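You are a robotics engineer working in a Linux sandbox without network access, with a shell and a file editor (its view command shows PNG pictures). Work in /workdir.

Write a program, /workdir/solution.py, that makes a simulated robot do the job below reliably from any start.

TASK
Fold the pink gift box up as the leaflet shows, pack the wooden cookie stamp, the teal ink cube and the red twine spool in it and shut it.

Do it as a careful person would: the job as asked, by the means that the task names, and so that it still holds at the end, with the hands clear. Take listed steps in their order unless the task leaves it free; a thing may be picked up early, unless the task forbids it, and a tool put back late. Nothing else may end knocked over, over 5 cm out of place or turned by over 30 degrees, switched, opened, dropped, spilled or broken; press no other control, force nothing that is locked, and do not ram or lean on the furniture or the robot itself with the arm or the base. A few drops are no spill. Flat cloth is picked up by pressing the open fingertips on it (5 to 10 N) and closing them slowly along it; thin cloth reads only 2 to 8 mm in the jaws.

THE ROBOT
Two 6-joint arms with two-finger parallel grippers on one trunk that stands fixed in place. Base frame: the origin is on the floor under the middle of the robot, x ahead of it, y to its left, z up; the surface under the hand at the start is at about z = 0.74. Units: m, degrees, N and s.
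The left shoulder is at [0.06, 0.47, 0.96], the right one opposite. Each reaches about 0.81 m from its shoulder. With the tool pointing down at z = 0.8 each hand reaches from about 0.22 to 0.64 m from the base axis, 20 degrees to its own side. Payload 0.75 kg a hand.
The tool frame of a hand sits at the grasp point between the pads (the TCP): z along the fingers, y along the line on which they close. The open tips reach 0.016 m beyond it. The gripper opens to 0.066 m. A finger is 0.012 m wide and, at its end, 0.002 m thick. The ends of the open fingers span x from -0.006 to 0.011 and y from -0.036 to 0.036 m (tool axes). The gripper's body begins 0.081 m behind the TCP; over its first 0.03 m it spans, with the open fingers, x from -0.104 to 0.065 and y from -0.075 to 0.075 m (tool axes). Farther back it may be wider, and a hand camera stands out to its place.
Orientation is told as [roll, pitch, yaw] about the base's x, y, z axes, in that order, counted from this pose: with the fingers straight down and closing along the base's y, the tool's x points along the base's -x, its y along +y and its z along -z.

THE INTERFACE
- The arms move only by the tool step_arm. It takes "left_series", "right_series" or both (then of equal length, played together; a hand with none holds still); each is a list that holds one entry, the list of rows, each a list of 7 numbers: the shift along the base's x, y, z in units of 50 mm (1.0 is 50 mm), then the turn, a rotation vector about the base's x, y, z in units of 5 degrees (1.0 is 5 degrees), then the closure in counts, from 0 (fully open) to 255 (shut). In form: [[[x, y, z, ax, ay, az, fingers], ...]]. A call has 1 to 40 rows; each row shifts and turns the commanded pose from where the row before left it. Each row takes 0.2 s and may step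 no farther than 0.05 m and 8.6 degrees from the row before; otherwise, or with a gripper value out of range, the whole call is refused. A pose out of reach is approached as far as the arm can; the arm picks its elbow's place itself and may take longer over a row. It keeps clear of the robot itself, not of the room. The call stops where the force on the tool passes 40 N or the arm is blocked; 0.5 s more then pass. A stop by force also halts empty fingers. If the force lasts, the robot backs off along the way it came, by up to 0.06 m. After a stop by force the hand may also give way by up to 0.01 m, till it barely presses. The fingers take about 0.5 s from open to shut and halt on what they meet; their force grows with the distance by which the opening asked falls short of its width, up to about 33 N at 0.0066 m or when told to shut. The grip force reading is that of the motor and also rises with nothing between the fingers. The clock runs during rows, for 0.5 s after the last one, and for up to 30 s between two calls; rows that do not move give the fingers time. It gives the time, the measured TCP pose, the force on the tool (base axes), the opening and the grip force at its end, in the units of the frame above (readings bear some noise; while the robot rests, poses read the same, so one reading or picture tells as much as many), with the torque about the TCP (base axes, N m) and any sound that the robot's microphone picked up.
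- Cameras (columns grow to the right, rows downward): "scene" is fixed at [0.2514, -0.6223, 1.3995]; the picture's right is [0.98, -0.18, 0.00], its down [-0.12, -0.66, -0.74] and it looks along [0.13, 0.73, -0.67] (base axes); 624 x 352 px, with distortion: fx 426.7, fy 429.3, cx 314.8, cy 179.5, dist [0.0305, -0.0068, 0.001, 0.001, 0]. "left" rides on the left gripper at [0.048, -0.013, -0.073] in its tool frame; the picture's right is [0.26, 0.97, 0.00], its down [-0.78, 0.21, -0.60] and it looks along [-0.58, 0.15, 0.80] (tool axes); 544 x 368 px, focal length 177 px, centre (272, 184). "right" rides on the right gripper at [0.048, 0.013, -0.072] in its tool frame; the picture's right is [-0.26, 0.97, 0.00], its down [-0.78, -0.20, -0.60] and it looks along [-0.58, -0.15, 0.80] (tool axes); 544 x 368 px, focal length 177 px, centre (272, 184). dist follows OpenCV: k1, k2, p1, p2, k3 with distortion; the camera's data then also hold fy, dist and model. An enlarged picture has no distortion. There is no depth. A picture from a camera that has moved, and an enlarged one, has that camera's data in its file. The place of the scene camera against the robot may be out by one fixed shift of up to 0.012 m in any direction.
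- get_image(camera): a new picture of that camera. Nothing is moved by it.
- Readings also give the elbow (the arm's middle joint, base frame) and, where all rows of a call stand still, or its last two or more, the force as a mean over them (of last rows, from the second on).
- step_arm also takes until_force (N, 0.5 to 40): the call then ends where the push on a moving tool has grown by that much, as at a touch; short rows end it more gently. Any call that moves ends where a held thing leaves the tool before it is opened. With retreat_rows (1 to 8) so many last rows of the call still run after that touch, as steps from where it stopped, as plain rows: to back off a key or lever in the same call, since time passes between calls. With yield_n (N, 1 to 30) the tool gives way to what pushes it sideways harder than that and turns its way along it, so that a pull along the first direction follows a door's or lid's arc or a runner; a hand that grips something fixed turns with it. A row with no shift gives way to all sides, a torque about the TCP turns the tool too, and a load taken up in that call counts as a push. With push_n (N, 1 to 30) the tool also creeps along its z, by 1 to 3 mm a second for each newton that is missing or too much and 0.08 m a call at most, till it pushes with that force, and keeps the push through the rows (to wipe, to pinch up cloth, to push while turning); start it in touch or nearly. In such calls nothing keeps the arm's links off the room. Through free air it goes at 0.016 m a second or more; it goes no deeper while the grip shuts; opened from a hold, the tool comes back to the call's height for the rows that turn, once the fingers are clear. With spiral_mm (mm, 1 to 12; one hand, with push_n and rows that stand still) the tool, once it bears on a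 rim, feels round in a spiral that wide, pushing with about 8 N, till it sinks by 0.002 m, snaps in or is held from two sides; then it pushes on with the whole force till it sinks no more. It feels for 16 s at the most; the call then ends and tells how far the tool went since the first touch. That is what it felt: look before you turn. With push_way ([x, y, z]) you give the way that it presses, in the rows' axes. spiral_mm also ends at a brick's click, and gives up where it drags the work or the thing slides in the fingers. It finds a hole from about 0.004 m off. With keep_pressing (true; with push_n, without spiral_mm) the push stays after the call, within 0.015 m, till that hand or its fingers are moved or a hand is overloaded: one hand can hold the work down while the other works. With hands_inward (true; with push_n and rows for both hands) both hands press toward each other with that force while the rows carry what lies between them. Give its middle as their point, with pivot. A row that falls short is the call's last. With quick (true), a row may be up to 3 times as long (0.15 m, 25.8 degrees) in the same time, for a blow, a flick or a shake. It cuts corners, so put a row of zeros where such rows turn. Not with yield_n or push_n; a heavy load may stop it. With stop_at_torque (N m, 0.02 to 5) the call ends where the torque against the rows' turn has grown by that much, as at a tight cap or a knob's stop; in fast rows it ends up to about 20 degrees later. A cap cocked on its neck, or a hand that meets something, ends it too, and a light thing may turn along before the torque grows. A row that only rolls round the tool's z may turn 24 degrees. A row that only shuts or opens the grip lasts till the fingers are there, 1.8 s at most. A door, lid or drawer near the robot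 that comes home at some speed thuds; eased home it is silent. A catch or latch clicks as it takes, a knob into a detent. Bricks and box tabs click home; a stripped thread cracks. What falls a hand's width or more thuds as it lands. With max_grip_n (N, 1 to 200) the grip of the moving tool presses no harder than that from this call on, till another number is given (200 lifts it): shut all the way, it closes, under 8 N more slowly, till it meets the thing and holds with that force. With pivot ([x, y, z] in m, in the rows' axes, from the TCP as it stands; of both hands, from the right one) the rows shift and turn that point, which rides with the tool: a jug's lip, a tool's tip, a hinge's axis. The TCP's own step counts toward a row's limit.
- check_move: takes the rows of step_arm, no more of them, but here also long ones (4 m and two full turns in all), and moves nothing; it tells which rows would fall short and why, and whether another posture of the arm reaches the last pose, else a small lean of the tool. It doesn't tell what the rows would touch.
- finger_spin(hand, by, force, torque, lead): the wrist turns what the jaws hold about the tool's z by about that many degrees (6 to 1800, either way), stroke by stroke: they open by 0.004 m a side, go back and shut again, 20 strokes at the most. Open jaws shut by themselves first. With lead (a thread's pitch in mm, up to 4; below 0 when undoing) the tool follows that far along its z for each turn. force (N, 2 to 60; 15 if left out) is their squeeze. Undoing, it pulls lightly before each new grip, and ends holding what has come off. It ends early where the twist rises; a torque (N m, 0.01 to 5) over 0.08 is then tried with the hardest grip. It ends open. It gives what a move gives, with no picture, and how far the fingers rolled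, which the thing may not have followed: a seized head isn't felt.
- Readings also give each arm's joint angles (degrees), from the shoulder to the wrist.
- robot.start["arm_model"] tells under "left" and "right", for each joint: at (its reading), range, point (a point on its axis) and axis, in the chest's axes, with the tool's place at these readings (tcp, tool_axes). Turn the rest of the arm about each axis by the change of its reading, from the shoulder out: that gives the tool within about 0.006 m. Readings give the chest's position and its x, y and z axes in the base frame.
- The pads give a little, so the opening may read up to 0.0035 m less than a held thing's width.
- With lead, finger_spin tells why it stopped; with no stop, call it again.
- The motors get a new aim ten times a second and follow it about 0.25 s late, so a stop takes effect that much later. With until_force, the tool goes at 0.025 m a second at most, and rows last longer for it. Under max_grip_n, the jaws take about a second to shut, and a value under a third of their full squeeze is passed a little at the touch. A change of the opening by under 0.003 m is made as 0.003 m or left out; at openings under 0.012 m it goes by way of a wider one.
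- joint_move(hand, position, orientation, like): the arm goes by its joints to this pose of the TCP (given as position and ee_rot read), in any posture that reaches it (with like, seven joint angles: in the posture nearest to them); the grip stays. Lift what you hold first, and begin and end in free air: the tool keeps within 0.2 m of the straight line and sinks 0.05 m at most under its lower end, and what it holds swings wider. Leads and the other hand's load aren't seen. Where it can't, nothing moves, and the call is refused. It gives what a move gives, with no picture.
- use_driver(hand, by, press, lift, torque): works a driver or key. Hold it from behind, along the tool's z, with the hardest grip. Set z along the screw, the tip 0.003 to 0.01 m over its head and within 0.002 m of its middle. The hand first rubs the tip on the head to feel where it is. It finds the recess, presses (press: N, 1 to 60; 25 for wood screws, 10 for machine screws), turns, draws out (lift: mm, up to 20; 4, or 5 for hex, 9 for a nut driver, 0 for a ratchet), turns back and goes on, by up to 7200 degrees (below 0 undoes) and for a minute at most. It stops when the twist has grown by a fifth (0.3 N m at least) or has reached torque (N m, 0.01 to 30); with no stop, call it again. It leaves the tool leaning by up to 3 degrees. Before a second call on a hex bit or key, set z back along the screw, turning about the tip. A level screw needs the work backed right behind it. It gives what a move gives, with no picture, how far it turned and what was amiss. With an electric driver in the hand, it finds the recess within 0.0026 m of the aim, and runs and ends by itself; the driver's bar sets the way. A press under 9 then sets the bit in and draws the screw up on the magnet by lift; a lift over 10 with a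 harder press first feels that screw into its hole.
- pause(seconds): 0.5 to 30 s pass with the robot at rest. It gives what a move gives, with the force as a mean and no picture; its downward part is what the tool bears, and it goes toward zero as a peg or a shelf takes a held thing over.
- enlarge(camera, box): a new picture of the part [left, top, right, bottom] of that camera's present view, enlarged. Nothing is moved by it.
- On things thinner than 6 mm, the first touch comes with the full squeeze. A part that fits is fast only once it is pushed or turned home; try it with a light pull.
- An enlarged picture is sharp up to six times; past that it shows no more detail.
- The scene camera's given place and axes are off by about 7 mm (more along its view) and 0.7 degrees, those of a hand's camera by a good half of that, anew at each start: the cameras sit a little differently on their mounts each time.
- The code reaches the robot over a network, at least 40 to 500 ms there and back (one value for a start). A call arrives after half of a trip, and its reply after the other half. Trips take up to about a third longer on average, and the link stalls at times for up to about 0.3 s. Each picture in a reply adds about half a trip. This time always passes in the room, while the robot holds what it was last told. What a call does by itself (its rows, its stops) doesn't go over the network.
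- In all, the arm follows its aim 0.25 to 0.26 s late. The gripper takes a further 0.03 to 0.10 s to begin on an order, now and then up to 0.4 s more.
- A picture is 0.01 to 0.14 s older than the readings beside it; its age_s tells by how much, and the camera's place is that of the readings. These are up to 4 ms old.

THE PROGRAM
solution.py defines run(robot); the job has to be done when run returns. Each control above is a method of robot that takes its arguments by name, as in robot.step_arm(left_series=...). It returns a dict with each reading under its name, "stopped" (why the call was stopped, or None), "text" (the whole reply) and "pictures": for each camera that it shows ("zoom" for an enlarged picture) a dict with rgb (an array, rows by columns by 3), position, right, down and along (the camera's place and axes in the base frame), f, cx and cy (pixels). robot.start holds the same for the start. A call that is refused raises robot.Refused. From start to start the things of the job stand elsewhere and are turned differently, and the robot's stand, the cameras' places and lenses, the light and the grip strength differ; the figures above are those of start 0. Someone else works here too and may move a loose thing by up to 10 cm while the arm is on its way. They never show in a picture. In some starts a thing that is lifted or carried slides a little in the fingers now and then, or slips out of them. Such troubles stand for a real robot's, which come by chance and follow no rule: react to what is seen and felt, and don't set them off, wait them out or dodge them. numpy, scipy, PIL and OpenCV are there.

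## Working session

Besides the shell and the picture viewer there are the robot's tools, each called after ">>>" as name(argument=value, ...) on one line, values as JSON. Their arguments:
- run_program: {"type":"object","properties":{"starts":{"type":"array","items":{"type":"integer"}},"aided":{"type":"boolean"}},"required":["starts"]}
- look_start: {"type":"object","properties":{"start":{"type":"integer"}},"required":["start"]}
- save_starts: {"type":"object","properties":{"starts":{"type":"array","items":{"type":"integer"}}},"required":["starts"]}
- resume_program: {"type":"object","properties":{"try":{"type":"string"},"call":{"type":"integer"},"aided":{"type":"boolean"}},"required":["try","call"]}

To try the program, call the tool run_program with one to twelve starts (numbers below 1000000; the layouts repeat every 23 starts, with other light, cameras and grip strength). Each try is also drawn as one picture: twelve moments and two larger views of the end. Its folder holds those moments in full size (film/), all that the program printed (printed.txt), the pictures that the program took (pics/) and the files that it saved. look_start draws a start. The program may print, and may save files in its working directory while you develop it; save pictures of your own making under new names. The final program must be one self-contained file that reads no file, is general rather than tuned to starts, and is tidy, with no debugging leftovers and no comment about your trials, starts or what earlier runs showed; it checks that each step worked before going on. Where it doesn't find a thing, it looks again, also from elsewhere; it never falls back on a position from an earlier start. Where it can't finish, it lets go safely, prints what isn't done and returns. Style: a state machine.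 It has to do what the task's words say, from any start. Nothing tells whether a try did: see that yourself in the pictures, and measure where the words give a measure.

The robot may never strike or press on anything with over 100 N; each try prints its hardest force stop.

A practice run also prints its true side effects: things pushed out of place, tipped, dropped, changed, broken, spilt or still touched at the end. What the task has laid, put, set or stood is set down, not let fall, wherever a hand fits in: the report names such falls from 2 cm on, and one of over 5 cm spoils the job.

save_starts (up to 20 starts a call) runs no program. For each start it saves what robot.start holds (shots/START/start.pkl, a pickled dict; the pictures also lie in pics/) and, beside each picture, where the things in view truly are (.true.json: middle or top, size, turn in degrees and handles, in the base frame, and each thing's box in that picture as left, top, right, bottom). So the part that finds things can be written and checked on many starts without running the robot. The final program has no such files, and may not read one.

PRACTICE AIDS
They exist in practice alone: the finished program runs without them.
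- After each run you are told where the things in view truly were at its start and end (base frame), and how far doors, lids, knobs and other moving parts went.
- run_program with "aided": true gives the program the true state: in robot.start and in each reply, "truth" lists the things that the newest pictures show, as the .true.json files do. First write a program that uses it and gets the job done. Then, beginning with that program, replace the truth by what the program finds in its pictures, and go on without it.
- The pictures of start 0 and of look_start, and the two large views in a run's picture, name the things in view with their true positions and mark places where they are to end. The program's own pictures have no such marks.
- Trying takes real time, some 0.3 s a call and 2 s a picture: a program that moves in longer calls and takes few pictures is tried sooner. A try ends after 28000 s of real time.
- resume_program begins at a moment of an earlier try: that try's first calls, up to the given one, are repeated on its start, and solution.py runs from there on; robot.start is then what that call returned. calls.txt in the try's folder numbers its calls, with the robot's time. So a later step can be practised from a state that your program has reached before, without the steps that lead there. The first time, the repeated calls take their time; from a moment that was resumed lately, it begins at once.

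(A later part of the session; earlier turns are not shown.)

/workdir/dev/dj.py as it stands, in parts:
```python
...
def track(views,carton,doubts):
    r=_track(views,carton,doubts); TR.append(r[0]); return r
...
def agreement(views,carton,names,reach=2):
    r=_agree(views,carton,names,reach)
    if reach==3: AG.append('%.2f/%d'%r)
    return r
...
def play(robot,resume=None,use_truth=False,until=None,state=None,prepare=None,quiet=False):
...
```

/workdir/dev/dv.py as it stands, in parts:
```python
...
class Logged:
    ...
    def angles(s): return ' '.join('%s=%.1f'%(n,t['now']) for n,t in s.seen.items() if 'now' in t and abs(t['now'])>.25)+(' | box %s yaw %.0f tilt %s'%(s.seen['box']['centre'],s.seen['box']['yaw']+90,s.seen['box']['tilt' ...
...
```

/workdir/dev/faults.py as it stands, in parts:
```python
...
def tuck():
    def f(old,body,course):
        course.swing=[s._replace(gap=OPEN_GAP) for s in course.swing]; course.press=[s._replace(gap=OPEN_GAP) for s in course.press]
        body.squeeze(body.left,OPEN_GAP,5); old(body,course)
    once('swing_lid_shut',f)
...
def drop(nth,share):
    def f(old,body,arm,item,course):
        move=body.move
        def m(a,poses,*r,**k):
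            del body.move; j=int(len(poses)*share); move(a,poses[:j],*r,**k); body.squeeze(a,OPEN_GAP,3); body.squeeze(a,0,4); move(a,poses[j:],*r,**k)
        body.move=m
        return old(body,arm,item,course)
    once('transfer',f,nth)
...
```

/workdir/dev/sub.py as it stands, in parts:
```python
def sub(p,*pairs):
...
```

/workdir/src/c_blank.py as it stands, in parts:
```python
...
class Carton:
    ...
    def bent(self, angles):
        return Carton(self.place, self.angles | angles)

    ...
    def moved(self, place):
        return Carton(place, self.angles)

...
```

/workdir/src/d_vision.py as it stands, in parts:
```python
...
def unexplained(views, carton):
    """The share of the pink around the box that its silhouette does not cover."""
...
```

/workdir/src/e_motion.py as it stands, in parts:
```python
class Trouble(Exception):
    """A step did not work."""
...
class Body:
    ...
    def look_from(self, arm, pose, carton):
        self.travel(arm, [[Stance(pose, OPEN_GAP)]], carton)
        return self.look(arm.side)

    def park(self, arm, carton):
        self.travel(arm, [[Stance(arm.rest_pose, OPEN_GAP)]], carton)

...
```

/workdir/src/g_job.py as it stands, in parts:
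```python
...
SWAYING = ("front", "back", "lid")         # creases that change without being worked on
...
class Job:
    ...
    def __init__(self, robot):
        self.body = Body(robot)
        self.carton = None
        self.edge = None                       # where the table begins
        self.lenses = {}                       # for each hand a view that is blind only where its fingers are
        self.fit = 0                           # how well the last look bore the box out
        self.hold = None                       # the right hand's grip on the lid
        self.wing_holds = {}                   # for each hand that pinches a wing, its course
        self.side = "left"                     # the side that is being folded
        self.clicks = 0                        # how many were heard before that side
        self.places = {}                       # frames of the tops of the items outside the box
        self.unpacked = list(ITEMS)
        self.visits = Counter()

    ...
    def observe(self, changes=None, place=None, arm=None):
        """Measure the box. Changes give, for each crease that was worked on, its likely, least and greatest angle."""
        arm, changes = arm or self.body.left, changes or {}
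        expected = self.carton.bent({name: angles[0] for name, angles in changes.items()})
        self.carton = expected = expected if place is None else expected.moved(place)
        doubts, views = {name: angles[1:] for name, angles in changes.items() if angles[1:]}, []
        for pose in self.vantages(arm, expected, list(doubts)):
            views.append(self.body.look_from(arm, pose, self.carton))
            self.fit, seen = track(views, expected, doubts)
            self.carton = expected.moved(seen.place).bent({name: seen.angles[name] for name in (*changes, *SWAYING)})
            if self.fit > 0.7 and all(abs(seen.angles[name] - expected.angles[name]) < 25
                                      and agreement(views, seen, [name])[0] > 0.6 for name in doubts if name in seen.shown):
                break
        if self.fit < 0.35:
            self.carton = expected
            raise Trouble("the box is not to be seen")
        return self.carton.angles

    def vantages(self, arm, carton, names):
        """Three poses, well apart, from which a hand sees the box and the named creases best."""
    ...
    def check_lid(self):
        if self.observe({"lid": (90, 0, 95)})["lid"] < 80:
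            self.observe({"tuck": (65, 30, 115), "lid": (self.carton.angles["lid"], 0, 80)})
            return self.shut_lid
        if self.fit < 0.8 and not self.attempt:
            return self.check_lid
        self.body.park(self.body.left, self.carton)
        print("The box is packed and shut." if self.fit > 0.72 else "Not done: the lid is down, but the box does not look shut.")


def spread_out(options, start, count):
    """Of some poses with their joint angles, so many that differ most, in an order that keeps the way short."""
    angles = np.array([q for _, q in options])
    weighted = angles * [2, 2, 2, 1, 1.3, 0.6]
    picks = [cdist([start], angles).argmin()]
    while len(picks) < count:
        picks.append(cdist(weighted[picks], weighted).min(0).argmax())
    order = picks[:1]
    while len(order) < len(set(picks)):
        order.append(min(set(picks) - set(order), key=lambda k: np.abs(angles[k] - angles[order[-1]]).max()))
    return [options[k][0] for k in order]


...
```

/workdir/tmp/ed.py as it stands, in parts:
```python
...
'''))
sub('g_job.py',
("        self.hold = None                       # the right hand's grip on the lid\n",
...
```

```bash
cd /workdir; cat src/e_motion.py; cat dev/dj.py; cat dev/dry.py
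```

```text
class Trouble(Exception):
    """A step did not work."""


class Moved(Trouble):
    """A thing is not where it was seen."""


class Stance(NamedTuple):
    """Where a hand's fingertips are to be, its opening, and the force that it puts on the work."""
    pose: np.ndarray
    gap: float
    push: np.ndarray = np.zeros(3)


class Course(list):
    """Stances in their order, with the stages that they make up as attributes."""

    def __init__(self, **stages):
        super().__init__(stance for stage in stages.values() for stance in stage)
        vars(self).update(stages)


def closure(gap):
    return 255 * (1 - np.clip(gap / OPEN_GAP, 0, 1))


def finger_size(depth):
    """Half the width, and the thickness, of a finger so many millimetres from its end."""
    return 6 + 24 * min(depth / 52, 1), 2 + 25 * min(depth / 52, 1)


def hand_balls():
    """Balls that fill a shut hand: centre in the tip frame, radius, and the way in which they open."""
    balls = []
    for depth, s, k in product((10, 20, 32, 46, 64, 84), (1, -1), (-1, 0, 1)):
        width, thickness = finger_size(depth)
        balls.append((k * (width - thickness / 2), s * thickness / 2, -depth, thickness / 2, s))
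    balls += [(x, y, -114, 18, 0) for x, y in product((-15, 11), (-59, -30, 0, 30, 59))]
    balls += [(x, y, z, 16, 0) for x, y, z in product((-91, -65), (-10, 10), (-112, -135))]
    balls += [(47, y, -108, 17, 0) for y in (-14, 14)] + [(0, 0, z, 36, 0) for z in (-150, -185, -216)]
    return np.array(balls) * [MM, MM, MM, MM, 0.5]


HAND_BALLS = hand_balls()
ARM_RADII = np.r_[HAND_BALLS[:, 3], [0.033] * 5]


def arm_balls(arm, q, gap):
    pose, joints, _ = arm.chain.links(q)
    forearm = joints[4] + np.linspace(0.15, 0.9, 5)[:, None] * (joints[2] - joints[4])
    return np.vstack([apply(pose, HAND_BALLS[:, :3] + gap * HAND_BALLS[:, 4:] * Y), forearm])


def room_left(centres, carton, touched=()):
    """Distance of points from the box's panels, but for those to be touched."""
    room = np.ones(centres.shape[:-1])
    for shape, name in product([carton, *carton.coming] if carton else (), PANELS):
        if name not in touched:
            beyond, height = shape.beside(name, centres)
            room = np.minimum(room, np.hypot(np.maximum(beyond, 0), height) - CARD / 2)
    return room


class Body:
    """Both arms and the cameras."""

    def __init__(self, robot):
        self.robot = robot
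        self.arms = {side: Arm(robot.start, side) for side in SIDES}
        self.left, self.right = self.arms["left"], self.arms["right"]
        self.clicks = 0
        self.blocks = []                       # frames and half sizes of the things to keep clear of
        self.wary = True                       # the box lies loose, so somebody may have moved it

    def call(self, name, **arguments):
        reply = getattr(self.robot, name)(**arguments)
        self.clicks += str(reply.get("heard")).count("click")
        if "left_position" in reply:
            for arm in self.arms.values():
                arm.read(reply)
        return reply

    def look(self, camera):
        self.call("pause", seconds=0.5)
        return View(self.call("get_image", camera=camera)["pictures"][camera], self.arms.get(camera))

    def trace(self, courses, speed):
        """Joint angles, closure and force for each row and arm, on straight lines through the stances."""
        paths = {arm: [] for arm in courses}
        last = {arm: Stance(arm.target, OPEN_GAP * (1 - arm.grip / 255), arm.push) for arm in courses}
        for stances in zip(*courses.values()):
            count = 1
            for arm, new in zip(courses, stances):
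                distance, angle = apart(last[arm].pose, new.pose)
                count = max(count, distance / (0.2 * speed), angle / 6.5, abs(new.gap - last[arm].gap) / 0.022)
            count = int(np.ceil(count - 1e-6))
            for arm, new in zip(courses, stances):
                old, q = last[arm], paths[arm][-1][0] if paths[arm] else arm.aim
                for share in np.arange(1, count + 1) / count:
                    q, miss = arm.chain.solve(blend(old.pose, new.pose, share), q)
                    if miss > 0.002:
                        raise Trouble(f"the {arm.side} hand does not reach {np.round(new.pose[:3, 3], 3)}")
                    gap, push = old.gap + share * (new.gap - old.gap), old.push + share * (new.push - old.push)
                    paths[arm].append((q, closure(gap), push))
                last[arm] = new
        return paths

    def play(self, paths, keep=False, **options):
        """Run joint paths, given by arm. A stop is passed over where a row falls barely short, or where a thing
        leaves fingers that are not to keep it; any other is trouble."""
        first, length = 0, max(len(path) for path in paths.values())
        while first < length:
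            rows = range(first, min(first + 40, length))
            series = {arm.side + "_series": [[arm.row(*path[min(k, len(path) - 1)]) for k in rows]]
                      for arm, path in paths.items()}
            reply = self.call("step_arm", **series, **options)
            stopped, first = reply["stopped"], rows.stop
            if "out of reach" in reply["text"] and not stopped:
                for arm in paths:
                    arm.restart(1.0)
                short = re.search(r"row (\d+): .*short by 0.0(0[0-4]\d*)? m and [0-5]\.\d+ deg", reply["text"])
                if not short:
                    raise Trouble("a hand fell short of its way")
                first = rows.start + int(short[1])
            if stopped:
                self.restart(paths)
                if "left the tool" not in stopped:
                    raise Trouble("a hand was stopped on its way")
                if keep:
                    raise Trouble("the fingers have lost their hold")
                first = rows.start + max(int(re.search(r"row (\d+)|$", stopped)[1] or 0) - 1, 1)

    def restart(self, moving):
        """A stop drops the commands of both arms; one that stood still takes up its place and its push again."""
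        idle = {arm: (arm.aim, arm.push) for arm in self.arms.values() if arm not in moving}
        for arm in self.arms.values():
            arm.restart(1.0 if arm in idle else 0.45)
        for arm, (aim, push) in idle.items():
            self.play({arm: [(aim, arm.grip, share * push) for share in (0.5, 1)]})

    def swing(self, arm, aim):
        """Go by the joints, which alone gets the wrist safely through its straight posture; tells whether it went."""
        state, goal = dict(vars(arm)), arm.lead(aim, arm.grip, np.zeros(3))
        angles = Rotation.from_matrix(goal[:3, :3] @ DOWN).as_euler("xyz", degrees=True)
        try:
            reply = self.call("joint_move", hand=arm.side, position=goal[:3, 3].tolist(), orientation=angles.tolist(),
                              like=np.insert(np.degrees(aim - arm.offset), 2, 0).tolist())
        except self.robot.Refused:
            vars(arm).update(state)
            return False
        if reply["stopped"]:
            self.restart([arm])
            raise Trouble("a hand was stopped on its way")
        arm.command, arm.astray = goal @ frame(TIP), False
        return True

    def go(self, courses, speed, **options):
        self.play(self.trace(courses, speed), **options)

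    def move(self, arm, poses, speed=0.1, gap=None, push=(0, 0, 0), **options):
        gap = OPEN_GAP * (1 - arm.grip / 255) if gap is None else gap
        self.go({arm: [Stance(pose, gap, np.array(push, float)) for pose in poses]}, speed, **options)

    def follow(self, arm, stances, speed, lever=1.2, **options):
        """Go through stances at work that gives way together with the hand that holds it."""
        holder = self.other(arm)
        origin, shift = holder.pose[:3, 3], np.eye(4)
        for stance in stances:
            self.go({arm: [stance._replace(pose=shift @ stance.pose)]}, speed, **options)
            shift = frame(lever * (holder.pose[:3, 3] - origin) * [1, 1, 0])

    def other(self, arm):
        return self.left if arm is self.right else self.right

    def clearances(self, arm, path, gaps, carton, touched=()):
        """For each set of joint angles, the room around the arm; the fingertips may come down to the table."""
        other = self.other(arm)
        centres = np.array([arm_balls(arm, q, gap) for q, gap in zip(path, gaps)])
        between = cdist(centres.reshape(-1, 3), arm_balls(other, other.aim, other.gap)) - ARM_RADII
        between = between.min(1).reshape(len(path), -1) - 0.012
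        over_table = np.where(ARM_RADII > 0.01, centres[..., 2] - TABLE, 1)
        as_read = np.array([arm_balls(arm, q - arm.offset, OPEN_GAP) for q in path])
        stand = np.maximum(as_read[..., 0] - STAND[0], as_read[..., 2] - STAND[1]) - GUARD
        blocks = [(np.abs(apply(inverse(place), centres)) - half).max(-1) for place, half in self.blocks]
        rooms = [room_left(centres, carton, touched), between, over_table, stand, *blocks]
        return (np.minimum.reduce(rooms) - ARM_RADII).min(1)

    def choose(self, arm, courses, carton, touched=(), still=None):
        """Of some courses, the one that leaves the arm most at ease, and its first joint angles.
        The box lies still for so many stances."""
        rated = sorted(((*arm.chain.postures([s.pose for s in course]), course) for course in courses),
                       key=lambda entry: entry[0])
        best = (np.inf, None, None)
        for cost, path, course in rated:
            if cost >= best[0]:
                break
            room = self.clearances(arm, path, [s.gap for s in course], carton, touched)[:still].min()
            best = min(best, (cost + discomfort([room / 0.01]), path[0], course), key=lambda entry: entry[0])
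        self.cost = best[0]
        return best[2], arm.chain.solve(best[2][0].pose, best[1])[0]

    def route(self, arm, goal, gap, carton):
        """Joint angles, one set a row, of a way through free air to the goal's joint angles."""
        def lifted(q, height):
            here = arm.chain.forward(q)
            return arm.chain.solve(frame(height * Z) @ here @ frame([0, 0, -height / 3]), q)[0]

        def rows(corners):
            path = [corners[0]]
            for a, b in zip(corners, corners[1:]):
                frames = [arm.chain.forward(a + s * (b - a)) for s in np.linspace(0, 1, 7)]
                distance, angle = 6 * np.max([apart(*pair) for pair in zip(frames, frames[1:])], 0)
                count = int(np.ceil(max(distance / 0.035, angle / 7, np.degrees(np.abs(b - a).max()) / 10)))
                path += [a + (b - a) * (k + 1) / count for k in range(count)]
            return path

        rest = arm.chain.postures([arm.rest_pose])[1][0]
        heights = sorted(product((0, 0.06, 0.14), repeat=2), key=sum)
        best = (-1, None)
        for via, (first, last) in product(([], [rest]), heights):
            path = rows([arm.aim, lifted(arm.aim, first), *via, lifted(goal, last), goal]) + [goal]
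            room = self.clearances(arm, path, [gap] * len(path), carton)
            above = [apply(arm.chain.forward(q), [0, 0, 0])[2] - TABLE for q in path]
            room = np.minimum(room, above)
            best = max(best, (room.min() - min(0.015, room[0], room[-1]), path), key=lambda pair: pair[0])
            if best[0] > -0.002:
                break
        return best[1][1:]

    def travel(self, arm, courses, carton, touched=(), still=None):
        """Go through free air to the beginning of the best of some courses, and give that course."""
        course, goal = self.choose(arm, courses, carton, touched, still)
        if apart(arm.chain.forward(goal), course[0].pose)[0] > 0.002:
            raise Trouble(f"the {arm.side} hand does not reach {np.round(course[0].pose[:3, 3], 3)}")
        path = self.route(arm, goal, max(course[0].gap, arm.gap), carton)
        straight = [k for k, q in enumerate(path) if abs(q[4]) < np.radians(14)]
        rows = [(q, closure(course[0].gap), np.zeros(3)) for q in path]
        if arm.astray and not straight:
            straight = [len(path) - 1]
        if straight:
            beyond = min(straight[-1] + 1, len(path) - 1)
            self.play({arm: rows[:straight[0]]})
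            rows = rows[beyond if self.swing(arm, path[beyond]) else straight[0]:]
        self.play({arm: rows})
        return course

    def begin(self, arm, courses, carton, touched, still=None):
        """Travel to the best of some courses, and see that the box is still where it was."""
        course = self.travel(arm, courses, carton, touched, still)
        if self.wary:
            views = [self.look(arm.side)]
            share, count = agreement(views, refine(views, carton, carton.shown, (6, 4)), carton.shown, 3)
            if count > 20 and share < 0.45:
                raise Moved("the box is not where it was")
        return course

    def lookouts(self, arm, carton, foci, leans, distances):
        """Tip frames in easy reach, with their joint angles, in which a hand points at one of some foci."""
        for focus, heading, lean, roll, distance in product(foci, range(0, 360, 45), leans, range(0, 360, 90), distances):
            pose = backed(frame(focus, hand_axes(heading, lean, roll)), distance)
            cost, path = arm.chain.postures([pose])
            if cost < 0.15 and path[0, 4] > 0 and self.clearances(arm, path, [OPEN_GAP], carton)[0] > 0.03:
                yield pose, path[0]

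    def look_from(self, arm, pose, carton):
        self.travel(arm, [[Stance(pose, OPEN_GAP)]], carton)
        return self.look(arm.side)

    def park(self, arm, carton):
        self.travel(arm, [[Stance(arm.rest_pose, OPEN_GAP)]], carton)

    def press(self, arm, force, rows=3):
        """Bear on whatever the fingertips touch with this force."""
        shares = np.arange(1, rows + 1) / rows
        self.play({arm: [(arm.aim, arm.grip, arm.push + s * (force - arm.push)) for s in shares]})

    def squeeze(self, arm, gap, rows=4, **options):
        """Open or shut the fingers where the hand is."""
        self.play({arm: [(arm.aim, closure(gap), arm.push)] * rows}, **options)

    def settle(self, arm, within=0.0008, tries=3):
        """In free air, close in on the last target."""
        for _ in range(tries):
            if not within < apart(arm.pose, arm.target)[0] < 0.02:
                break
            lack = arm.aim - arm.offset - arm.q
            arm.learn_sag(0.7)
            arm.sense = np.where(np.abs(lack) > np.radians(0.12), np.sign(lack), arm.sense)
            self.play({arm: [(arm.aim, arm.grip, arm.push)] * 2})


"""Job with logging: compares vision with the truth (if aided), snapshots each state for resuming."""
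import sys; sys.path.insert(0,'/workdir/dev')
import dv
from dv import *
from vt import diff
def short(c,names=None): return ' '.join('%s=%.0f'%(ABBR[n],c.angles[n]) for n in (names or ABBR) if names or abs(c.angles[n])>1.5)+' |%.0f %.0f %.0f'%tuple(c.place*[1e3,1e3,57.3])
_track=dv.track; TR=[]
def track(views,carton,doubts):
    r=_track(views,carton,doubts); TR.append(r[0]); return r
dv.track=track
_agree=dv.agreement; AG=[]
def agreement(views,carton,names,reach=2):
    r=_agree(views,carton,names,reach)
    if reach==3: AG.append('%.2f/%d'%r)
    return r
dv.agreement=agreement
_cal=dv.calibrate
def calibrate(arms,found,place):
    r=_cal(arms,found,place); print('  calib',len(found),'misfit %.2f'%r[1],[np.degrees(a.offset).round(1).tolist() for a in arms]); return r
dv.calibrate=calibrate
def clock(R): return next((l[2]['t'] for l in R.log[::-1] if 't' in l[2]),0)
class DevJob(Job):
    G=None; use_truth=False; until=None
    def setup(s): s.obs=[]; s.snaps={}; s.last={}; s.t0=time.time()
    def step(s,state):
        R=s.body.robot; s.body.robot=None
        s.snaps[R.n]=pickle.dumps(({k:v for k,v in vars(s).items() if k not in('obs','snaps','use_truth','until','lenses')},state.__name__,R.T,[(a.side,i) for i,a in enumerate(s.lenses)]))
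        s.body.robot=R; s.head='[%d %ds] %s'%(R.n,clock(R),state.__name__)
        if state.__name__ in(s.until if isinstance(s.until,tuple) else (s.until,)): print(s.head,'STOP'); return None
        if state.__name__ not in('next_item',): print(s.head)
        nxt=Job.step(s,state)
        if state.__name__=='calibrate' and 'box' in R.T and nxt==s.find_items:
            s.G=gauge_of(R,s.carton.place); print('  gauge',(apply(s.G,[.35,.2,0])-[.35,.2,0])[:2]*1e3)
        if state.__name__=='calibrate': pickle.dump({a.side:{k:v for k,v in vars(l).items() if k!='arm'} for a,l in s.lenses.items()},open('lenses.pkl','wb')); s.lens_file=os.path.abspath('lenses.pkl')
        return nxt
    def recover(s,trouble):
        if not isinstance(trouble,Trouble): import traceback; print(''.join(traceback.format_exception(trouble)[-3:]))
        Job.recover(s,trouble)
    def observe(s,changes=None,place=None,arm=None):
        R=s.body.robot; before=s.carton; n0=R.n; del TR[:]
        try: Job.observe(s,changes,place,arm)
        finally:
            c=s.carton; t=None; seen={}
            for l in R.log[len(R.log)-(R.n-n0):]:
                if l[0]=='get_image': seen.update({SHORT(x['name']):x for x in l[2].get('truth',[])})
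            if s.G is not None and seen:
                R.seen=seen; t=truth(R,s.G); t=Carton(t.place+[0,0,2*np.pi*round((c.place[2]-t.place[2])/2/np.pi)],{n:t.angles[n] if tname(n) in seen else c.angles[n] for n in PANELS if n!='base'})
            ref=t or c; names=[n for n in ABBR if abs(ref.angles[n]-s.last.get(n,0))>2.5 or n in(changes or{}) and changes[n][1:]]
            s.last.update({n:ref.angles[n] for n in names})
            print('    ',short(ref,names) if names else short(ref,['back']),'tilt%d'%seen['box']['tilt'] if seen.get('box',{}).get('tilt') else '','~',' '.join('%.2f'%x for x in TR),('err '+diff(c,t,seen,3)) if t else '',*(['chk']+AG if AG else [])); del AG[:]
            s.obs.append(dict(n0=n0,n=R.n,before=(before.place,before.angles),changes=changes,place=place,truth=t and (t.place,t.angles),seen=set(seen)))
            if t and s.use_truth: s.carton=t
        return s.carton.angles
    def spot(s,view,item,centre,span,least=.55):
        sc,P=spot_item(view,item,np.array([*centre[:2],TABLE+ITEM_HEIGHT+.002]),span); t=s.body.robot.seen.get(SHORT(item.name))
        e='' if not t or s.G is None else 'err %.0f %.0f yaw %.0f'%(*(P[:2,3]-apply(s.G,t['centre'])[:2])*1e3,(np.degrees(np.arctan2(P[1,0],P[0,0]))-t['yaw']+45)%90-45)+' tilt%d'%t['tilt']
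        print('    ',item.name.split()[-1],'%.2f'%sc,(P[:2,3]*1e3).round(),e)
        return Job.spot(s,view,item,centre,span,least)
class Tee:
    "everything goes to trace.txt, only anomalies to the run's output"
    def __init__(s): s.out=sys.stdout; s.f=open('trace.txt','w'); s.buf=''; s.n=0
    def write(s,t):
        s.f.write(t); s.f.flush(); s.buf+=t
        while '\n' in s.buf:
            l,s.buf=s.buf.split('\n',1)
            if re.search(r'^[a-z_ ]+: |Not done|The box is|force on the tool|blocked|end, real|Error',l):
                s.n+=1
                if s.n<8 or 'end, real' in l or 'Not done' in l: s.out.write(l[:110]+'\n')
    def flush(s): s.out.flush()
def play(robot,resume=None,use_truth=False,until=None,state=None,prepare=None,quiet=False):
    R=Logged(robot)
    if quiet and real(robot): sys.stdout=Tee()
    if resume:
        d=rundir(resume[0]); V,name,T,_=pickle.loads(pickle.load(open(d+'/snaps.pkl','rb'))[resume[1]])
        J=DevJob.__new__(DevJob); vars(J).update(V); J.body.robot=R; R.n=resume[1]; R.T={**T,**R.T}; J.lenses={}
        for side,v in pickle.load(open(J.lens_file,'rb')).items():
            l=View.__new__(View); vars(l).update(v); l.arm=J.body.arms[side]; J.lenses[l.arm]=l
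        last=J.last; J.setup(); J.last=last; first=getattr(J,state or name)
    else: J=DevJob(R); J.setup(); first=None
    J.use_truth,J.until=use_truth,until
    if prepare: prepare(J)
    try: J.run(first)
    finally:
        print('[%d %ds] end, real %ds'%(R.n,clock(R),time.time()-J.t0))
        if real(robot): R.save(); pickle.dump(J.snaps,open('snaps.pkl','wb')); pickle.dump(J.obs,open('obs.pkl','wb'))
    return J
"""Dry run of the Job against a kinematic stand-in: dry.py <layouts...>; with no layout, runs solution.py."""
import sys,inspect; sys.path.insert(0,'/workdir/dev')
import dv,dj
from dj import *
os.chdir('/workdir/tmp'); LAY=pickle.load(open('/workdir/dev/layouts.pkl','rb'))
class Fake:
    class Refused(Exception): pass
    rows=0
    def __init__(s,k): s.start=pickle.load(open('/workdir/shots/%d/start.pkl'%k,'rb')); s.T=LAY[k]; s.k=k
    def __getattr__(s,name):
        def f(**kw):
            for k in('left_series','right_series'):
                if k in kw:
                    r=np.array(kw[k][0]); assert len(r)<=40
                    a,b=np.linalg.norm(r[:,:3],axis=1).max(),np.linalg.norm(r[:,3:6],axis=1).max()*5
                    if a>1 or b>8.6: print('!! ROW TOO LONG',a,b)
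                    s.rows+=len(r)
            s.rows+=3+5*kw.get('seconds',0); c=kw.get('camera','scene')
            return {'t':s.rows/5,'text':'','stopped':None,'pictures':{c:s.start['pictures'][c]},**({'heard':'click click'} if 'roll_side' in [f.function for f in inspect.stack(0)[:12]] else {})}
        return f
_call=Body.call
def call(self,name,**kw):
    r=_call(self,name,**kw); st={f.function:f.frame for f in inspect.stack(0)[:7]}
    for a in self.arms.values():
        a.q=a.aim-a.offset
        if a.grip<255: a.gap=.066*(1-a.grip/255)
        elif a.side+'_series' in kw and 'squeeze' in st:
            a.gap=st['transfer'].f_locals['item'].width*MM if 'transfer' in st else next((g for n,g in dict(pinch_up=.062,flatten_wing=.0065,grip_corner=.045).items() if n in st),.002)
    return r
Body.call=call
def stub(F):
    b=F.T['pink gift box']; P=np.array([*b['centre'][:2],np.radians(b['yaw']+90)])
    dv.track=lambda v,c,d:(1,c); dv.sweep=lambda v,c,*a:Carton(P); dv.agreement=lambda *a:(1,99); dv.refine=lambda v,c,*a:c
    dv.table_edge=lambda v:.252 if F.k in(3,6,9,17) else .205 if F.k in(5,18) else .18
    dv.lock_on=lambda v,c:type('R',(),dict(view=v))(); dv.calibrate=lambda a,f,p:(P,.1)
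    t=F.T['teal ink cube']; tray=inverse(lying(*t['centre'][:2],np.radians(t['yaw'])))
    dv.bare_table=lambda v,s:(np.abs(apply(tray,[*s,0])[:2])-[.05,.125]).max()>.045
    def spot(s,view,item,centre,span,least=0):
        fn=[f.function for f in inspect.stack(0)[:4]]; t=F.T.get(item.name) or F.T['teal ink cube']
        if 'seek' in fn: s.places[item]=frame([*t['centre'][:2],.763],turn(Z,t['yaw']))
        elif 'reach_item' in fn: s.places[item]=inspect.stack(0)[1].frame.f_locals['before']
        else: s.places[item]=s.carton.base
        return True
    DevJob.spot=spot
if len(sys.argv)>1:
    for k in map(int,sys.argv[1:]):
        F=Fake(k); stub(F); print('== layout',k); play(F)
else:
    import runpy; F=Fake(16); stub(F); runpy.run_path('/workdir/solution.py')['run'](F)
```

```bash
cd /workdir; python3 - <<'P'
import sys; sys.path.insert(0,'dev')
from sub import sub
sub('g_job.py',
 ('''        self.fit = 0                           # how well the last look bore the box out
''','''        self.views = []                        # those of the last look at the box
'''),
 (('''        doubts, views = {name''','''        return self.carton.angles
'''),
'''        doubts, self.views = {name: angles[1:] for name, angles in changes.items() if angles[1:]}, []
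        for pose in self.vantages(arm, expected, list(doubts)):
            self.views.append(self.body.look_from(arm, pose, self.carton))
            fit, seen = track(self.views, expected, doubts)
            self.carton = expected.moved(seen.place).bent({name: seen.angles[name] for name in (*changes, *SWAYING)})
            if fit > 0.7 and all(abs(seen.angles[name] - expected.angles[name]) < 25
                                 and agreement(self.views, seen, [name])[0] > 0.6 for name in doubts if name in seen.shown):
                break
        if fit < 0.35:
            self.carton = expected
            raise Trouble("the box is not to be seen")
'''),
 (('''        if self.fit < 0.8 and not''','''

def spread_out'''),
'''        shut = unexplained(self.views, self.carton) < 0.03
        if not shut and not self.attempt:
            return self.check_lid
        self.body.park(self.body.left, self.carton)
        print("The box is packed and shut." if shut else "Not done: the lid is down, but a flap sticks out.")
'''))
P
cat dev/sub.py; sed -n '/def observe/,/def vantages/p;/def check_lid/,/^def spread_out/p' src/g_job.py
```

```text
def sub(p,*pairs):
    p='/workdir/src/'+p if '/' not in p else p; s=open(p).read()
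    for a,b in pairs:
        if isinstance(a,tuple):
            i=s.index(a[0]); j=s.index(a[1],i) if a[1] else len(s); s=s[:i]+b+s[j:]
        else:
            assert s.count(a)==1,(p,a,s.count(a)); s=s.replace(a,b)
    open(p,'w').write(s)
    def observe(self, changes=None, place=None, arm=None):
        """Measure the box. Changes give, for each crease that was worked on, its likely, least and greatest angle."""
        arm, changes = arm or self.body.left, changes or {}
        expected = self.carton.bent({name: angles[0] for name, angles in changes.items()})
        self.carton = expected = expected if place is None else expected.moved(place)
        doubts, self.views = {name: angles[1:] for name, angles in changes.items() if angles[1:]}, []
        for pose in self.vantages(arm, expected, list(doubts)):
            self.views.append(self.body.look_from(arm, pose, self.carton))
            fit, seen = track(self.views, expected, doubts)
            self.carton = expected.moved(seen.place).bent({name: seen.angles[name] for name in (*changes, *SWAYING)})
            if fit > 0.7 and all(abs(seen.angles[name] - expected.angles[name]) < 25
                                 and agreement(self.views, seen, [name])[0] > 0.6 for name in doubts if name in seen.shown):
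                break
        if fit < 0.35:
            self.carton = expected
            raise Trouble("the box is not to be seen")
        return self.carton.angles

    def vantages(self, arm, carton, names):
    def check_lid(self):
        if self.observe({"lid": (90, 0, 95)})["lid"] < 80:
            self.observe({"tuck": (65, 30, 115), "lid": (self.carton.angles["lid"], 0, 80)})
            return self.shut_lid
        shut = unexplained(self.views, self.carton) < 0.03
        if not shut and not self.attempt:
            return self.check_lid
        self.body.park(self.body.left, self.carton)
        print("The box is packed and shut." if shut else "Not done: the lid is down, but a flap sticks out.")


def spread_out(options, start, count):
```

```bash
cd /workdir; sed -i "s/('obs','snaps','use_truth','until','lenses')/('obs','snaps','use_truth','until','lenses','views')/" dev/dj.py; time python3 dev/dry.py 16 2>&1 | tail -30; cat src/d_witems.py
```

```text
[319 635s] fetch_item
     right [300. -40.] post 0.00 (d0.50 pitch46 slack26) 
[336 669s] stow_item
     B=90 |375 220 -188  ~  
     left [344. 195.] post 0.41 (d0.57 pitch59 slack16) left inner/fing64@19:8 left top/fing64@19:8 base/fing10@18:9
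[353 698s] fetch_item
     right [300. -40.] post 0.00 (d0.50 pitch37 slack26) 
[370 733s] stow_item
     B=90 |375 220 -188  ~  
     left [352. 251.] post 0.41 (d0.57 pitch59 slack16) right inner/fing64@21:7 right top/fing64@21:7 base/fing10@20:9
[387 762s] fetch_item
     right [260.  -5.] post 0.00 (d0.51 pitch55 slack25) 
[404 796s] stow_item
     B=90 |375 220 -188  ~  
     left [395. 217.] post 0.08 (d0.54 pitch50 slack21) front/fing64@23:5 stand/rail@2:8
[422 829s] crease_tuck
     B=90 |375 220 -188  ~  
     B=90 |375 220 -188  ~  
     tuck=60 |375 220 -188  ~  
[455 881s] fold_right_wing
     Rw=172 |375 220 -188  ~  
[469 903s] fold_left_wing
     tuck=60 Lw=172 Rw=104 |375 220 -188  ~  
[482 925s] shut_lid
[508 973s] check_lid
     lid=90 tuck=90 Lw=104 |375 220 -188  ~  
[511 977s] check_lid
     lid=90 |375 220 -188  ~  
Not done: the lid is down, but a flap sticks out.
[515 986s] end, real 50s


class Item(NamedTuple):
    """A thing to pack: its width and that of its top's colour (mm), that hue, and its spot and the hand's lean in the box."""
    name: str
    width: int
    size: int
    hue: tuple
    spot: tuple
    lean: float


ITEMS = (Item("teal ink cube", 34, 34, (0.19, 0.40), (27, 29), 22),
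         Item("red twine spool", 38, 28, (0.67, 0.175), (27, -28), 22),
         Item("wooden cookie stamp", 40, 40, (0.385, 0.345), (-20, 0), 4))
ITEM_HEIGHT = 0.019


def top_view(view, place, span):
    """The view's colours in the level plane of a frame, one pixel a millimetre, and where they are known."""
    steps = np.arange(-span, span + 1) * MM
    points = apply(place, np.stack([*np.meshgrid(steps, steps), 0 * np.add.outer(steps, steps)], -1))
    pixels = view.project(points).astype(np.float32)
    known = cv2.remap(1 - view.blind, pixels, None, cv2.INTER_NEAREST) * (dots(points - view.pose[:3, 3], view.pose[:3, 2]) > 0.02)
    return cv2.remap(view.colour, pixels, None, cv2.INTER_LINEAR) + 0.02, known.astype(np.float32)


def shifted(image, right, down):
    return np.roll(image, (-int(round(down)), -int(round(right))), (0, 1))


def stencil(size, skirt):
    """Weights for a coloured top: its sides, whose foot is seen shifted by the skirt, count neither way; a border counts against."""
    half, reach = size // 2, size // 2 + 5 + int(np.abs(skirt).max())
    weights = np.zeros((2 * reach + 1,) * 2, np.float32)
    for grown, weight, steps in ((half + 4, -1.5, 12), (half, 0, 12), (half, 1, 1)):
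        for middle in np.round(np.linspace((0, 0), skirt, steps)).astype(int) + reach:
            cv2.rectangle(weights, (middle - grown).tolist(), (middle + grown).tolist(), weight, -1)
    return weights


def likeness(item, colour, known, skirt):
    """For each pixel of a top view, how well the item's top fits there with its sides along the rows and columns."""
    shares, half = colour[..., :2] / colour.sum(-1, keepdims=True), item.size // 2
    if "wooden" not in item.name:
        away = np.linalg.norm(shares - item.hue, axis=-1) / np.linalg.norm(np.subtract(item.hue, 1 / 3))
        tint = np.clip(2 - 2.5 * away, 0, 1) * np.clip(colour.max(-1) / (0.66 * max(item.hue)), 0, 1) ** 2
        return cv2.filter2D(tint.astype(np.float32), -1, stencil(item.size, skirt)) / (0.8 * item.size ** 2)
    wood = cv2.blur((np.linalg.norm(shares - item.hue, axis=-1) < 0.042) * known, (item.size - 6,) * 2)
    shade = np.log(colour) * known[..., None]
    trusted = cv2.erode(known, np.ones((7, 7)))
    sides = 1.0
    for right, down in ((1, 0), (0, 1)):
        step = (shifted(shade, 2 * right, 2 * down) - shifted(shade, -2 * right, -2 * down)) * trusted[..., None]
        step = cv2.blur(step, (1 + (item.size - 6) * down, 1 + (item.size - 6) * right))
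        step = 1.3 - 0.195 / (np.linalg.norm(step, axis=-1) + 0.15)
        sides = sides * shifted(step, half * right, half * down) * shifted(step, -half * right, -half * down)
    light, sectors = shade.mean(-1), []
    for angle in np.radians(np.arange(0, 360, 22.5)):
        inside, ring, outside = (shifted(light, r * np.cos(angle), r * np.sin(angle)) for r in (12.5, 15.5, 18.5))
        sectors.append(np.clip((np.minimum(inside, outside) - ring) / 0.04, -0.5, 1))
    return wood ** 2 * (0.6 * np.sqrt(sides) + 0.6 * np.maximum(np.mean(sectors, 0), 0))


def spot_item(view, item, centre, span):
    """How well, and at which place, an item is best seen within a span (mm) about a point at the height of its top."""
    def best(centre, span, yaws):
        options = []
        for yaw in yaws:
            place = frame(centre, turn(Z, yaw))
            eye = apply(inverse(place), view.pose[:3, 3])
            skirt = np.clip(eye[:2] * ITEM_HEIGHT / (eye[2] + ITEM_HEIGHT) / MM, -30, 30) * (item.size == item.width)
            border = item.size // 2 + 6 + int(np.abs(skirt).max())
            fit = likeness(item, *top_view(view, place, span + border), skirt)[border:-border, border:-border]
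            row, column = np.unravel_index(cv2.GaussianBlur(fit, (0, 0), 1).argmax(), fit.shape)
            options.append((fit[row, column], place @ frame([(column - span) * MM, (row - span) * MM, 0])))
        return max(options, key=lambda option: option[0])

    place = best(centre, span, range(0, 90, 15))[1]
    return best(place[:3, 3], min(span, 12), range(0, 90, 3))


def table_edge(views):
    """How far ahead of the robot the table top begins, or comes out from under the stand."""
    middle, span, bare, seen = 0.25, 300, 0, 200
    for view in views:
        colour, known = top_view(view, lying(middle, 0.15, 0), span)
        red, green, blue = (colour / colour.sum(-1, keepdims=True)).transpose(2, 0, 1)
        known = known * (red + 0.8 * blue - 1.8 * green < 0.04)
        bare = bare + (known * (np.abs(red - blue) < 0.04) * (colour.min(-1) > 0.6)).sum(0)
        seen = seen + known.sum(0)
    share, steps = bare / seen, np.arange(-90, 70)
    rises = [share[k:k + 16].mean() - share[k - 16:k].mean() for k in span + steps]
    return middle + steps[np.argmax(rises)] * MM


def bare_table(view, spot):
    """Whether the view shows nothing but the table top around a spot."""
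    colour, known = top_view(view, lying(*spot, 0), 42)
    tint = np.abs(colour[..., 0] - colour[..., 2]) / colour.sum(-1)
    return ((tint < 0.085) * known).mean() > 0.97
real	0m51.129s
user	0m51.211s
sys	0m0.086s
```

```bash
cd /workdir; cat > solution.py <<'P'
import sys,os; sys.path.insert(0,'/workdir/dev')
from dj import *
import faults as F
def run(robot):
    s=int(os.getcwd().split('start')[-1])
    if s in(25,34): F.tuck()
    if s==30: F.drop(2,.55)
    if s==36: F.drop(3,.5); F.drop(7,.3)
    if s==38: F.drop(4,.75)
    if s==39: F.drop(2,.9)
    if s==42: F.drop(6,.6)
    if s==34: F.drop(1,.3)
    play(robot,quiet=True)
P
cp solution.py dev/stub_faults.py; rm -rf keep/src_088; cp -r src keep/src_088; df -h /workdir | tail -1; du -sh runs
```

```text
/dev/vda        252G  5.5G   76G   7% /
4.0G	runs
```

>>> run_program(starts=[25,30,34,36,38,39,42,47,50,51,54,56], aided=true)

```text
start 25: the program ran to its end; ended at 402 s after 218 calls; force stops 0; side effects: none; picture: runs/088_start25/film.png
truly, at the start (base frame, m): pink gift box middle [0.321, 0.235, 0.741], turned -66.0 degrees; wooden cookie stamp middle [0.287, -0.068, 0.753], turned -177.0 degrees; pink gift box inside top [0.325, 0.236, 0.743], turned -66.0 degrees; teal ink cube middle [0.29, -0.143, 0.753], turned -177.0 degrees; red twine spool middle [0.293, -0.218, 0.753], turned -177.0 degrees; pink gift box back wall middle [0.404, 0.271, 0.741], turned to -0.0 degrees (shut 90.0, open 0.0); pink gift box right back ear middle [0.45, 0.165, 0.741], turned to 0.0 degrees (shut 90.0, open 0.0); pink gift box right outer wall middle [0.372, 0.12, 0.741], turned to -0.0 degrees (shut 90.0, open 0.0); pink gift box lid middle [0.485, 0.307, 0.741], turned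 to -0.0 degrees (shut 90.0, open 0.0); pink gift box right wall top middle [0.386, 0.089, 0.741], turned to 0.0 degrees (shut 90.0, open 0.0); pink gift box right lid wing middle [0.529, 0.211, 0.741], turned to 0.0 degrees (shut 90.0, open 0.0); pink gift box front wall middle [0.239, 0.198, 0.741], turned to 0.0 degrees (shut 90.0, open 0.0); pink gift box left back ear middle [0.356, 0.377, 0.741], turned to 0.0 degrees (shut 90.0, open 0.0); pink gift box right inner wall middle [0.4, 0.057, 0.741], turned to 0.0 degrees (shut 90.0, open 0.0); pink gift box right front ear middle [0.287, 0.092, 0.741], turned to -0.0 degrees (shut 90.0, open 0.0); narrow kit tray middle [0.29, -0.143, 0.745], turned -177.0 degrees
truly, at the end (base frame, m): pink gift box middle [0.343, 0.243, 0.741], turned -150.0 degrees; wooden cookie stamp middle [0.287, -0.068, 0.753], turned -177.0 degrees; pink gift box inside top [0.345, 0.24, 0.743], turned -150.0 degrees; teal ink cube middle [0.29, -0.143, 0.753], turned -177.0 degrees; red twine spool middle [0.293, -0.218, 0.753], turned -177.0 degrees; pink gift box right lid wing middle [0.297, 0.111, 0.858], turned to 1.1 degrees (shut 90.0, open 0.0); pink gift box tuck flap middle [0.4, 0.143, 0.939], turned to 0.3 degrees (shut 90.0, open 0.0); pink gift box lid middle [0.389, 0.163, 0.857], turned to 0.9 degrees (shut 90.0, open 0.0); pink gift box right back ear middle [0.276, 0.126, 0.77], turned to -1.3 degrees (shut 90.0, open 0.0); pink gift box right outer wall middle [0.234, 0.181, 0.742], turned to 0.0 degrees (shut 90.0, open 0.0); pink gift box right wall top middle [0.204, 0.164, 0.742], turned to -0.2 degrees (shut 90.0, open 0.0); pink gift box right inner wall middle [0.174, 0.147, 0.742], turned to 0.2 degrees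 (shut 90.0, open 0.0); pink gift box back wall middle [0.376, 0.184, 0.772], turned to 73.3 degrees (shut 90.0, open 0.0); pink gift box right front ear middle [0.199, 0.261, 0.753], turned to -1.5 degrees (shut 90.0, open 0.0); pink gift box left lid wing middle [0.481, 0.214, 0.857], turned to -2.8 degrees (shut 90.0, open 0.0); pink gift box front wall middle [0.299, 0.319, 0.754], turned to 23.8 degrees (shut 90.0, open 0.0)
truly, parts that move: pink gift box back wall turns from 90 (shut) to 0 (open) degrees: -0 at the start, -0 to 85.7 on the way, 73.3 at the end; pink gift box right back ear turns from 90 (shut) to 0 (open) degrees: 0 at the start, -2.2 to 0.4 on the way, -1.3 at the end; pink gift box right outer wall turns from 90 (shut) to 0 (open) degrees: -0 at the start, -0 to 0.4 on the way, 0 at the end; pink gift box lid turns from 90 (shut) to 0 (open) degrees: -0 at the start, -0.2 to 4.5 on the way, 0.9 at the end; pink gift box right wall top turns from 90 (shut) to 0 (open) degrees: 0 at the start, -0.3 to 0.1 on the way, -0.2 at the end; pink gift box right lid wing turns from 90 (shut) to 0 (open) degrees: 0 at the start, 0 to 1.1 on the way, 1.1 at the end; pink gift box front wall turns from 90 (shut) to 0 (open) degrees: 0 at the start, 0 to 47.2 on the way, 23.8 at the end; pink gift box left back ear turns from 90 (shut) to 0 (open) degrees: 0 at the start, -2.2 to 0.1 on the way, -1.3 at the end
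erect_front: a hand fell short of its way
recovering: a hand fell short of its way
erect_front: a hand fell short of its way
recovering: a hand fell short of its way
erect_front: a hand fell short of its way
recovering: a hand fell short of its way
erect_front: a hand fell short of its way
Not done: the step erect_front and those after it.
[215 401s] end, real 412s

start 30: the program ran to its end; ended at 2437 s after 995 calls; force stops 0; side effects: none; picture: runs/088_start30/film.png
truly, at the start (base frame, m): pink gift box middle [0.352, 0.222, 0.741], turned -102.0 degrees; wooden cookie stamp middle [0.494, -0.067, 0.753], turned 164.0 degrees; pink gift box inside top [0.356, 0.221, 0.743], turned -102.0 degrees; teal ink cube middle [0.473, -0.139, 0.753], turned 164.0 degrees; red twine spool middle [0.452, -0.211, 0.753], turned 164.0 degrees; pink gift box back wall middle [0.441, 0.204, 0.741], turned to -0.0 degrees (shut 90.0, open 0.0); pink gift box front wall middle [0.264, 0.24, 0.741], turned to 0.0 degrees (shut 90.0, open 0.0); pink gift box right outer wall middle [0.327, 0.1, 0.741], turned to -0.0 degrees (shut 90.0, open 0.0); pink gift box left outer wall middle [0.377, 0.345, 0.741], turned to -0.0 degrees (shut 90.0, open 0.0); pink gift box right back ear middle [0.417, 0.09, 0.741], turned to 0.0 degrees (shut 90.0, open 0.0); pink gift box right front ear middle [0.242, 0.126, 0.741], turned to -0.0 degrees (shut 90.0, open 0.0); pink gift box left back ear middle [0.463, 0.318, 0.741], turned to 0.0 degrees (shut 90.0, open 0.0); pink gift box left front ear middle [0.288, 0.354, 0.741], turned to -0.0 degrees (shut 90.0, open 0.0); pink gift box right wall top middle [0.321, 0.065, 0.741], turned to 0.0 degrees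 (shut 90.0, open 0.0); pink gift box left wall top middle [0.384, 0.379, 0.741], turned to 0.0 degrees (shut 90.0, open 0.0); pink gift box lid middle [0.528, 0.186, 0.741], turned to -0.0 degrees (shut 90.0, open 0.0)
truly, at the end (base frame, m): pink gift box middle [0.363, 0.22, 0.741], turned 81.0 degrees; wooden cookie stamp middle [0.494, -0.067, 0.753], turned 164.0 degrees; pink gift box inside top [0.359, 0.22, 0.743], turned 81.0 degrees; teal ink cube middle [0.335, 0.193, 0.76], turned -143.0 degrees; red twine spool middle [0.452, -0.211, 0.753], turned 164.0 degrees; pink gift box right lid wing middle [0.322, 0.333, 0.863], turned to 1.3 degrees (shut 90.0, open 0.0); pink gift box tuck flap middle [0.306, 0.228, 0.947], turned to 0.7 degrees (shut 90.0, open 0.0); pink gift box lid middle [0.305, 0.228, 0.862], turned to 0.3 degrees (shut 90.0, open 0.0); pink gift box right wall top middle [0.377, 0.309, 0.805], turned to 82.8 degrees (shut 90.0, open 0.0); pink gift box right back ear middle [0.344, 0.314, 0.772], turned to 89.5 degrees (shut 90.0, open 0.0); pink gift box right outer wall middle [0.377, 0.312, 0.773], turned to 89.6 degrees (shut 90.0, open 0.0); pink gift box right inner wall middle [0.376, 0.305, 0.774], turned to 96.5 degrees (shut 90.0, open 0.0); pink gift box back wall middle [0.305, 0.228, 0.773], turned to 90.1 degrees (shut 90.0, open 0.0); pink gift box front wall middle [0.421, 0.211, 0.773], turned to 90.4 degrees (shut 90.0, open 0.0); pink gift box left wall top middle [0.349, 0.13, 0.805], turned to 84.5 degrees (shut 90.0, open 0.0); narrow kit tray middle [0.473, -0.139, 0.745], turned 164.0 degrees
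truly, parts that move: pink gift box back wall turns from 90 (shut) to 0 (open) degrees: -0 at the start, -0 to 90.1 on the way, 90.1 at the end; pink gift box front wall turns from 90 (shut) to 0 (open) degrees: 0 at the start, 0 to 154.1 on the way, 90.4 at the end; pink gift box right outer wall turns from 90 (shut) to 0 (open) degrees: -0 at the start, -0.1 to 90.4 on the way, 89.6 at the end; pink gift box left outer wall turns from 90 (shut) to 0 (open) degrees: -0 at the start, -0.4 to 90.4 on the way, 89.6 at the end; pink gift box right back ear turns from 90 (shut) to 0 (open) degrees: 0 at the start, -1.2 to 150.4 on the way, 89.5 at the end; pink gift box right front ear turns from 90 (shut) to 0 (open) degrees: -0 at the start, -25.8 to 148.2 on the way, 89.5 at the end; pink gift box left back ear turns from 90 (shut) to 0 (open) degrees: 0 at the start, -1 to 157.1 on the way, 89.5 at the end; pink gift box left front ear turns from 90 (shut) to 0 (open) degrees: -0 at the start, -50.4 to 141.8 on the way, 89.5 at the end
erect_front: a hand fell short of its way
fault: transfer
next_item: the teal ink cube is not to be seen
next_item: the teal ink cube is not to be seen
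next_item: the teal ink cube is not to be seen
next_item: the teal ink cube is not to be seen
next_item: the teal ink cube is not to be seen
Not done: the step next_item and those after it.
[994 2436s] end, real 2194s

start 34: the program ran to its end; ended at 415 s after 208 calls; force stops 0; side effects: none; picture: runs/088_start34/film.png
truly, at the start (base frame, m): pink gift box middle [0.273, 0.188, 0.741], turned -60.0 degrees; wooden cookie stamp middle [0.409, -0.237, 0.753], turned -63.0 degrees; pink gift box inside top [0.276, 0.19, 0.743], turned -60.0 degrees; teal ink cube middle [0.476, -0.203, 0.753], turned -63.0 degrees; red twine spool middle [0.543, -0.169, 0.753], turned -63.0 degrees; narrow kit tray middle [0.476, -0.203, 0.745], turned -63.0 degrees; pink gift box right back ear middle [0.408, 0.132, 0.741], turned to 0.0 degrees (shut 90.0, open 0.0); pink gift box back wall middle [0.351, 0.233, 0.741], turned to -0.0 degrees (shut 90.0, open 0.0); pink gift box right lid wing middle [0.481, 0.187, 0.741], turned to 0.0 degrees (shut 90.0, open 0.0); pink gift box right outer wall middle [0.335, 0.08, 0.741], turned to -0.0 degrees (shut 90.0, open 0.0); pink gift box lid middle [0.428, 0.278, 0.741], turned to -0.0 degrees (shut 90.0, open 0.0); pink gift box right wall top middle [0.353, 0.05, 0.741], turned to 0.0 degrees (shut 90.0, open 0.0); pink gift box right inner wall middle [0.37, 0.02, 0.741], turned to 0.0 degrees (shut 90.0, open 0.0); pink gift box left back ear middle [0.292, 0.333, 0.741], turned to 0.0 degrees (shut 90.0, open 0.0); pink gift box right front ear middle [0.254, 0.043, 0.741], turned to -0.0 degrees (shut 90.0, open 0.0); pink gift box front wall middle [0.195, 0.143, 0.741], turned to 0.0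 degrees (shut 90.0, open 0.0)
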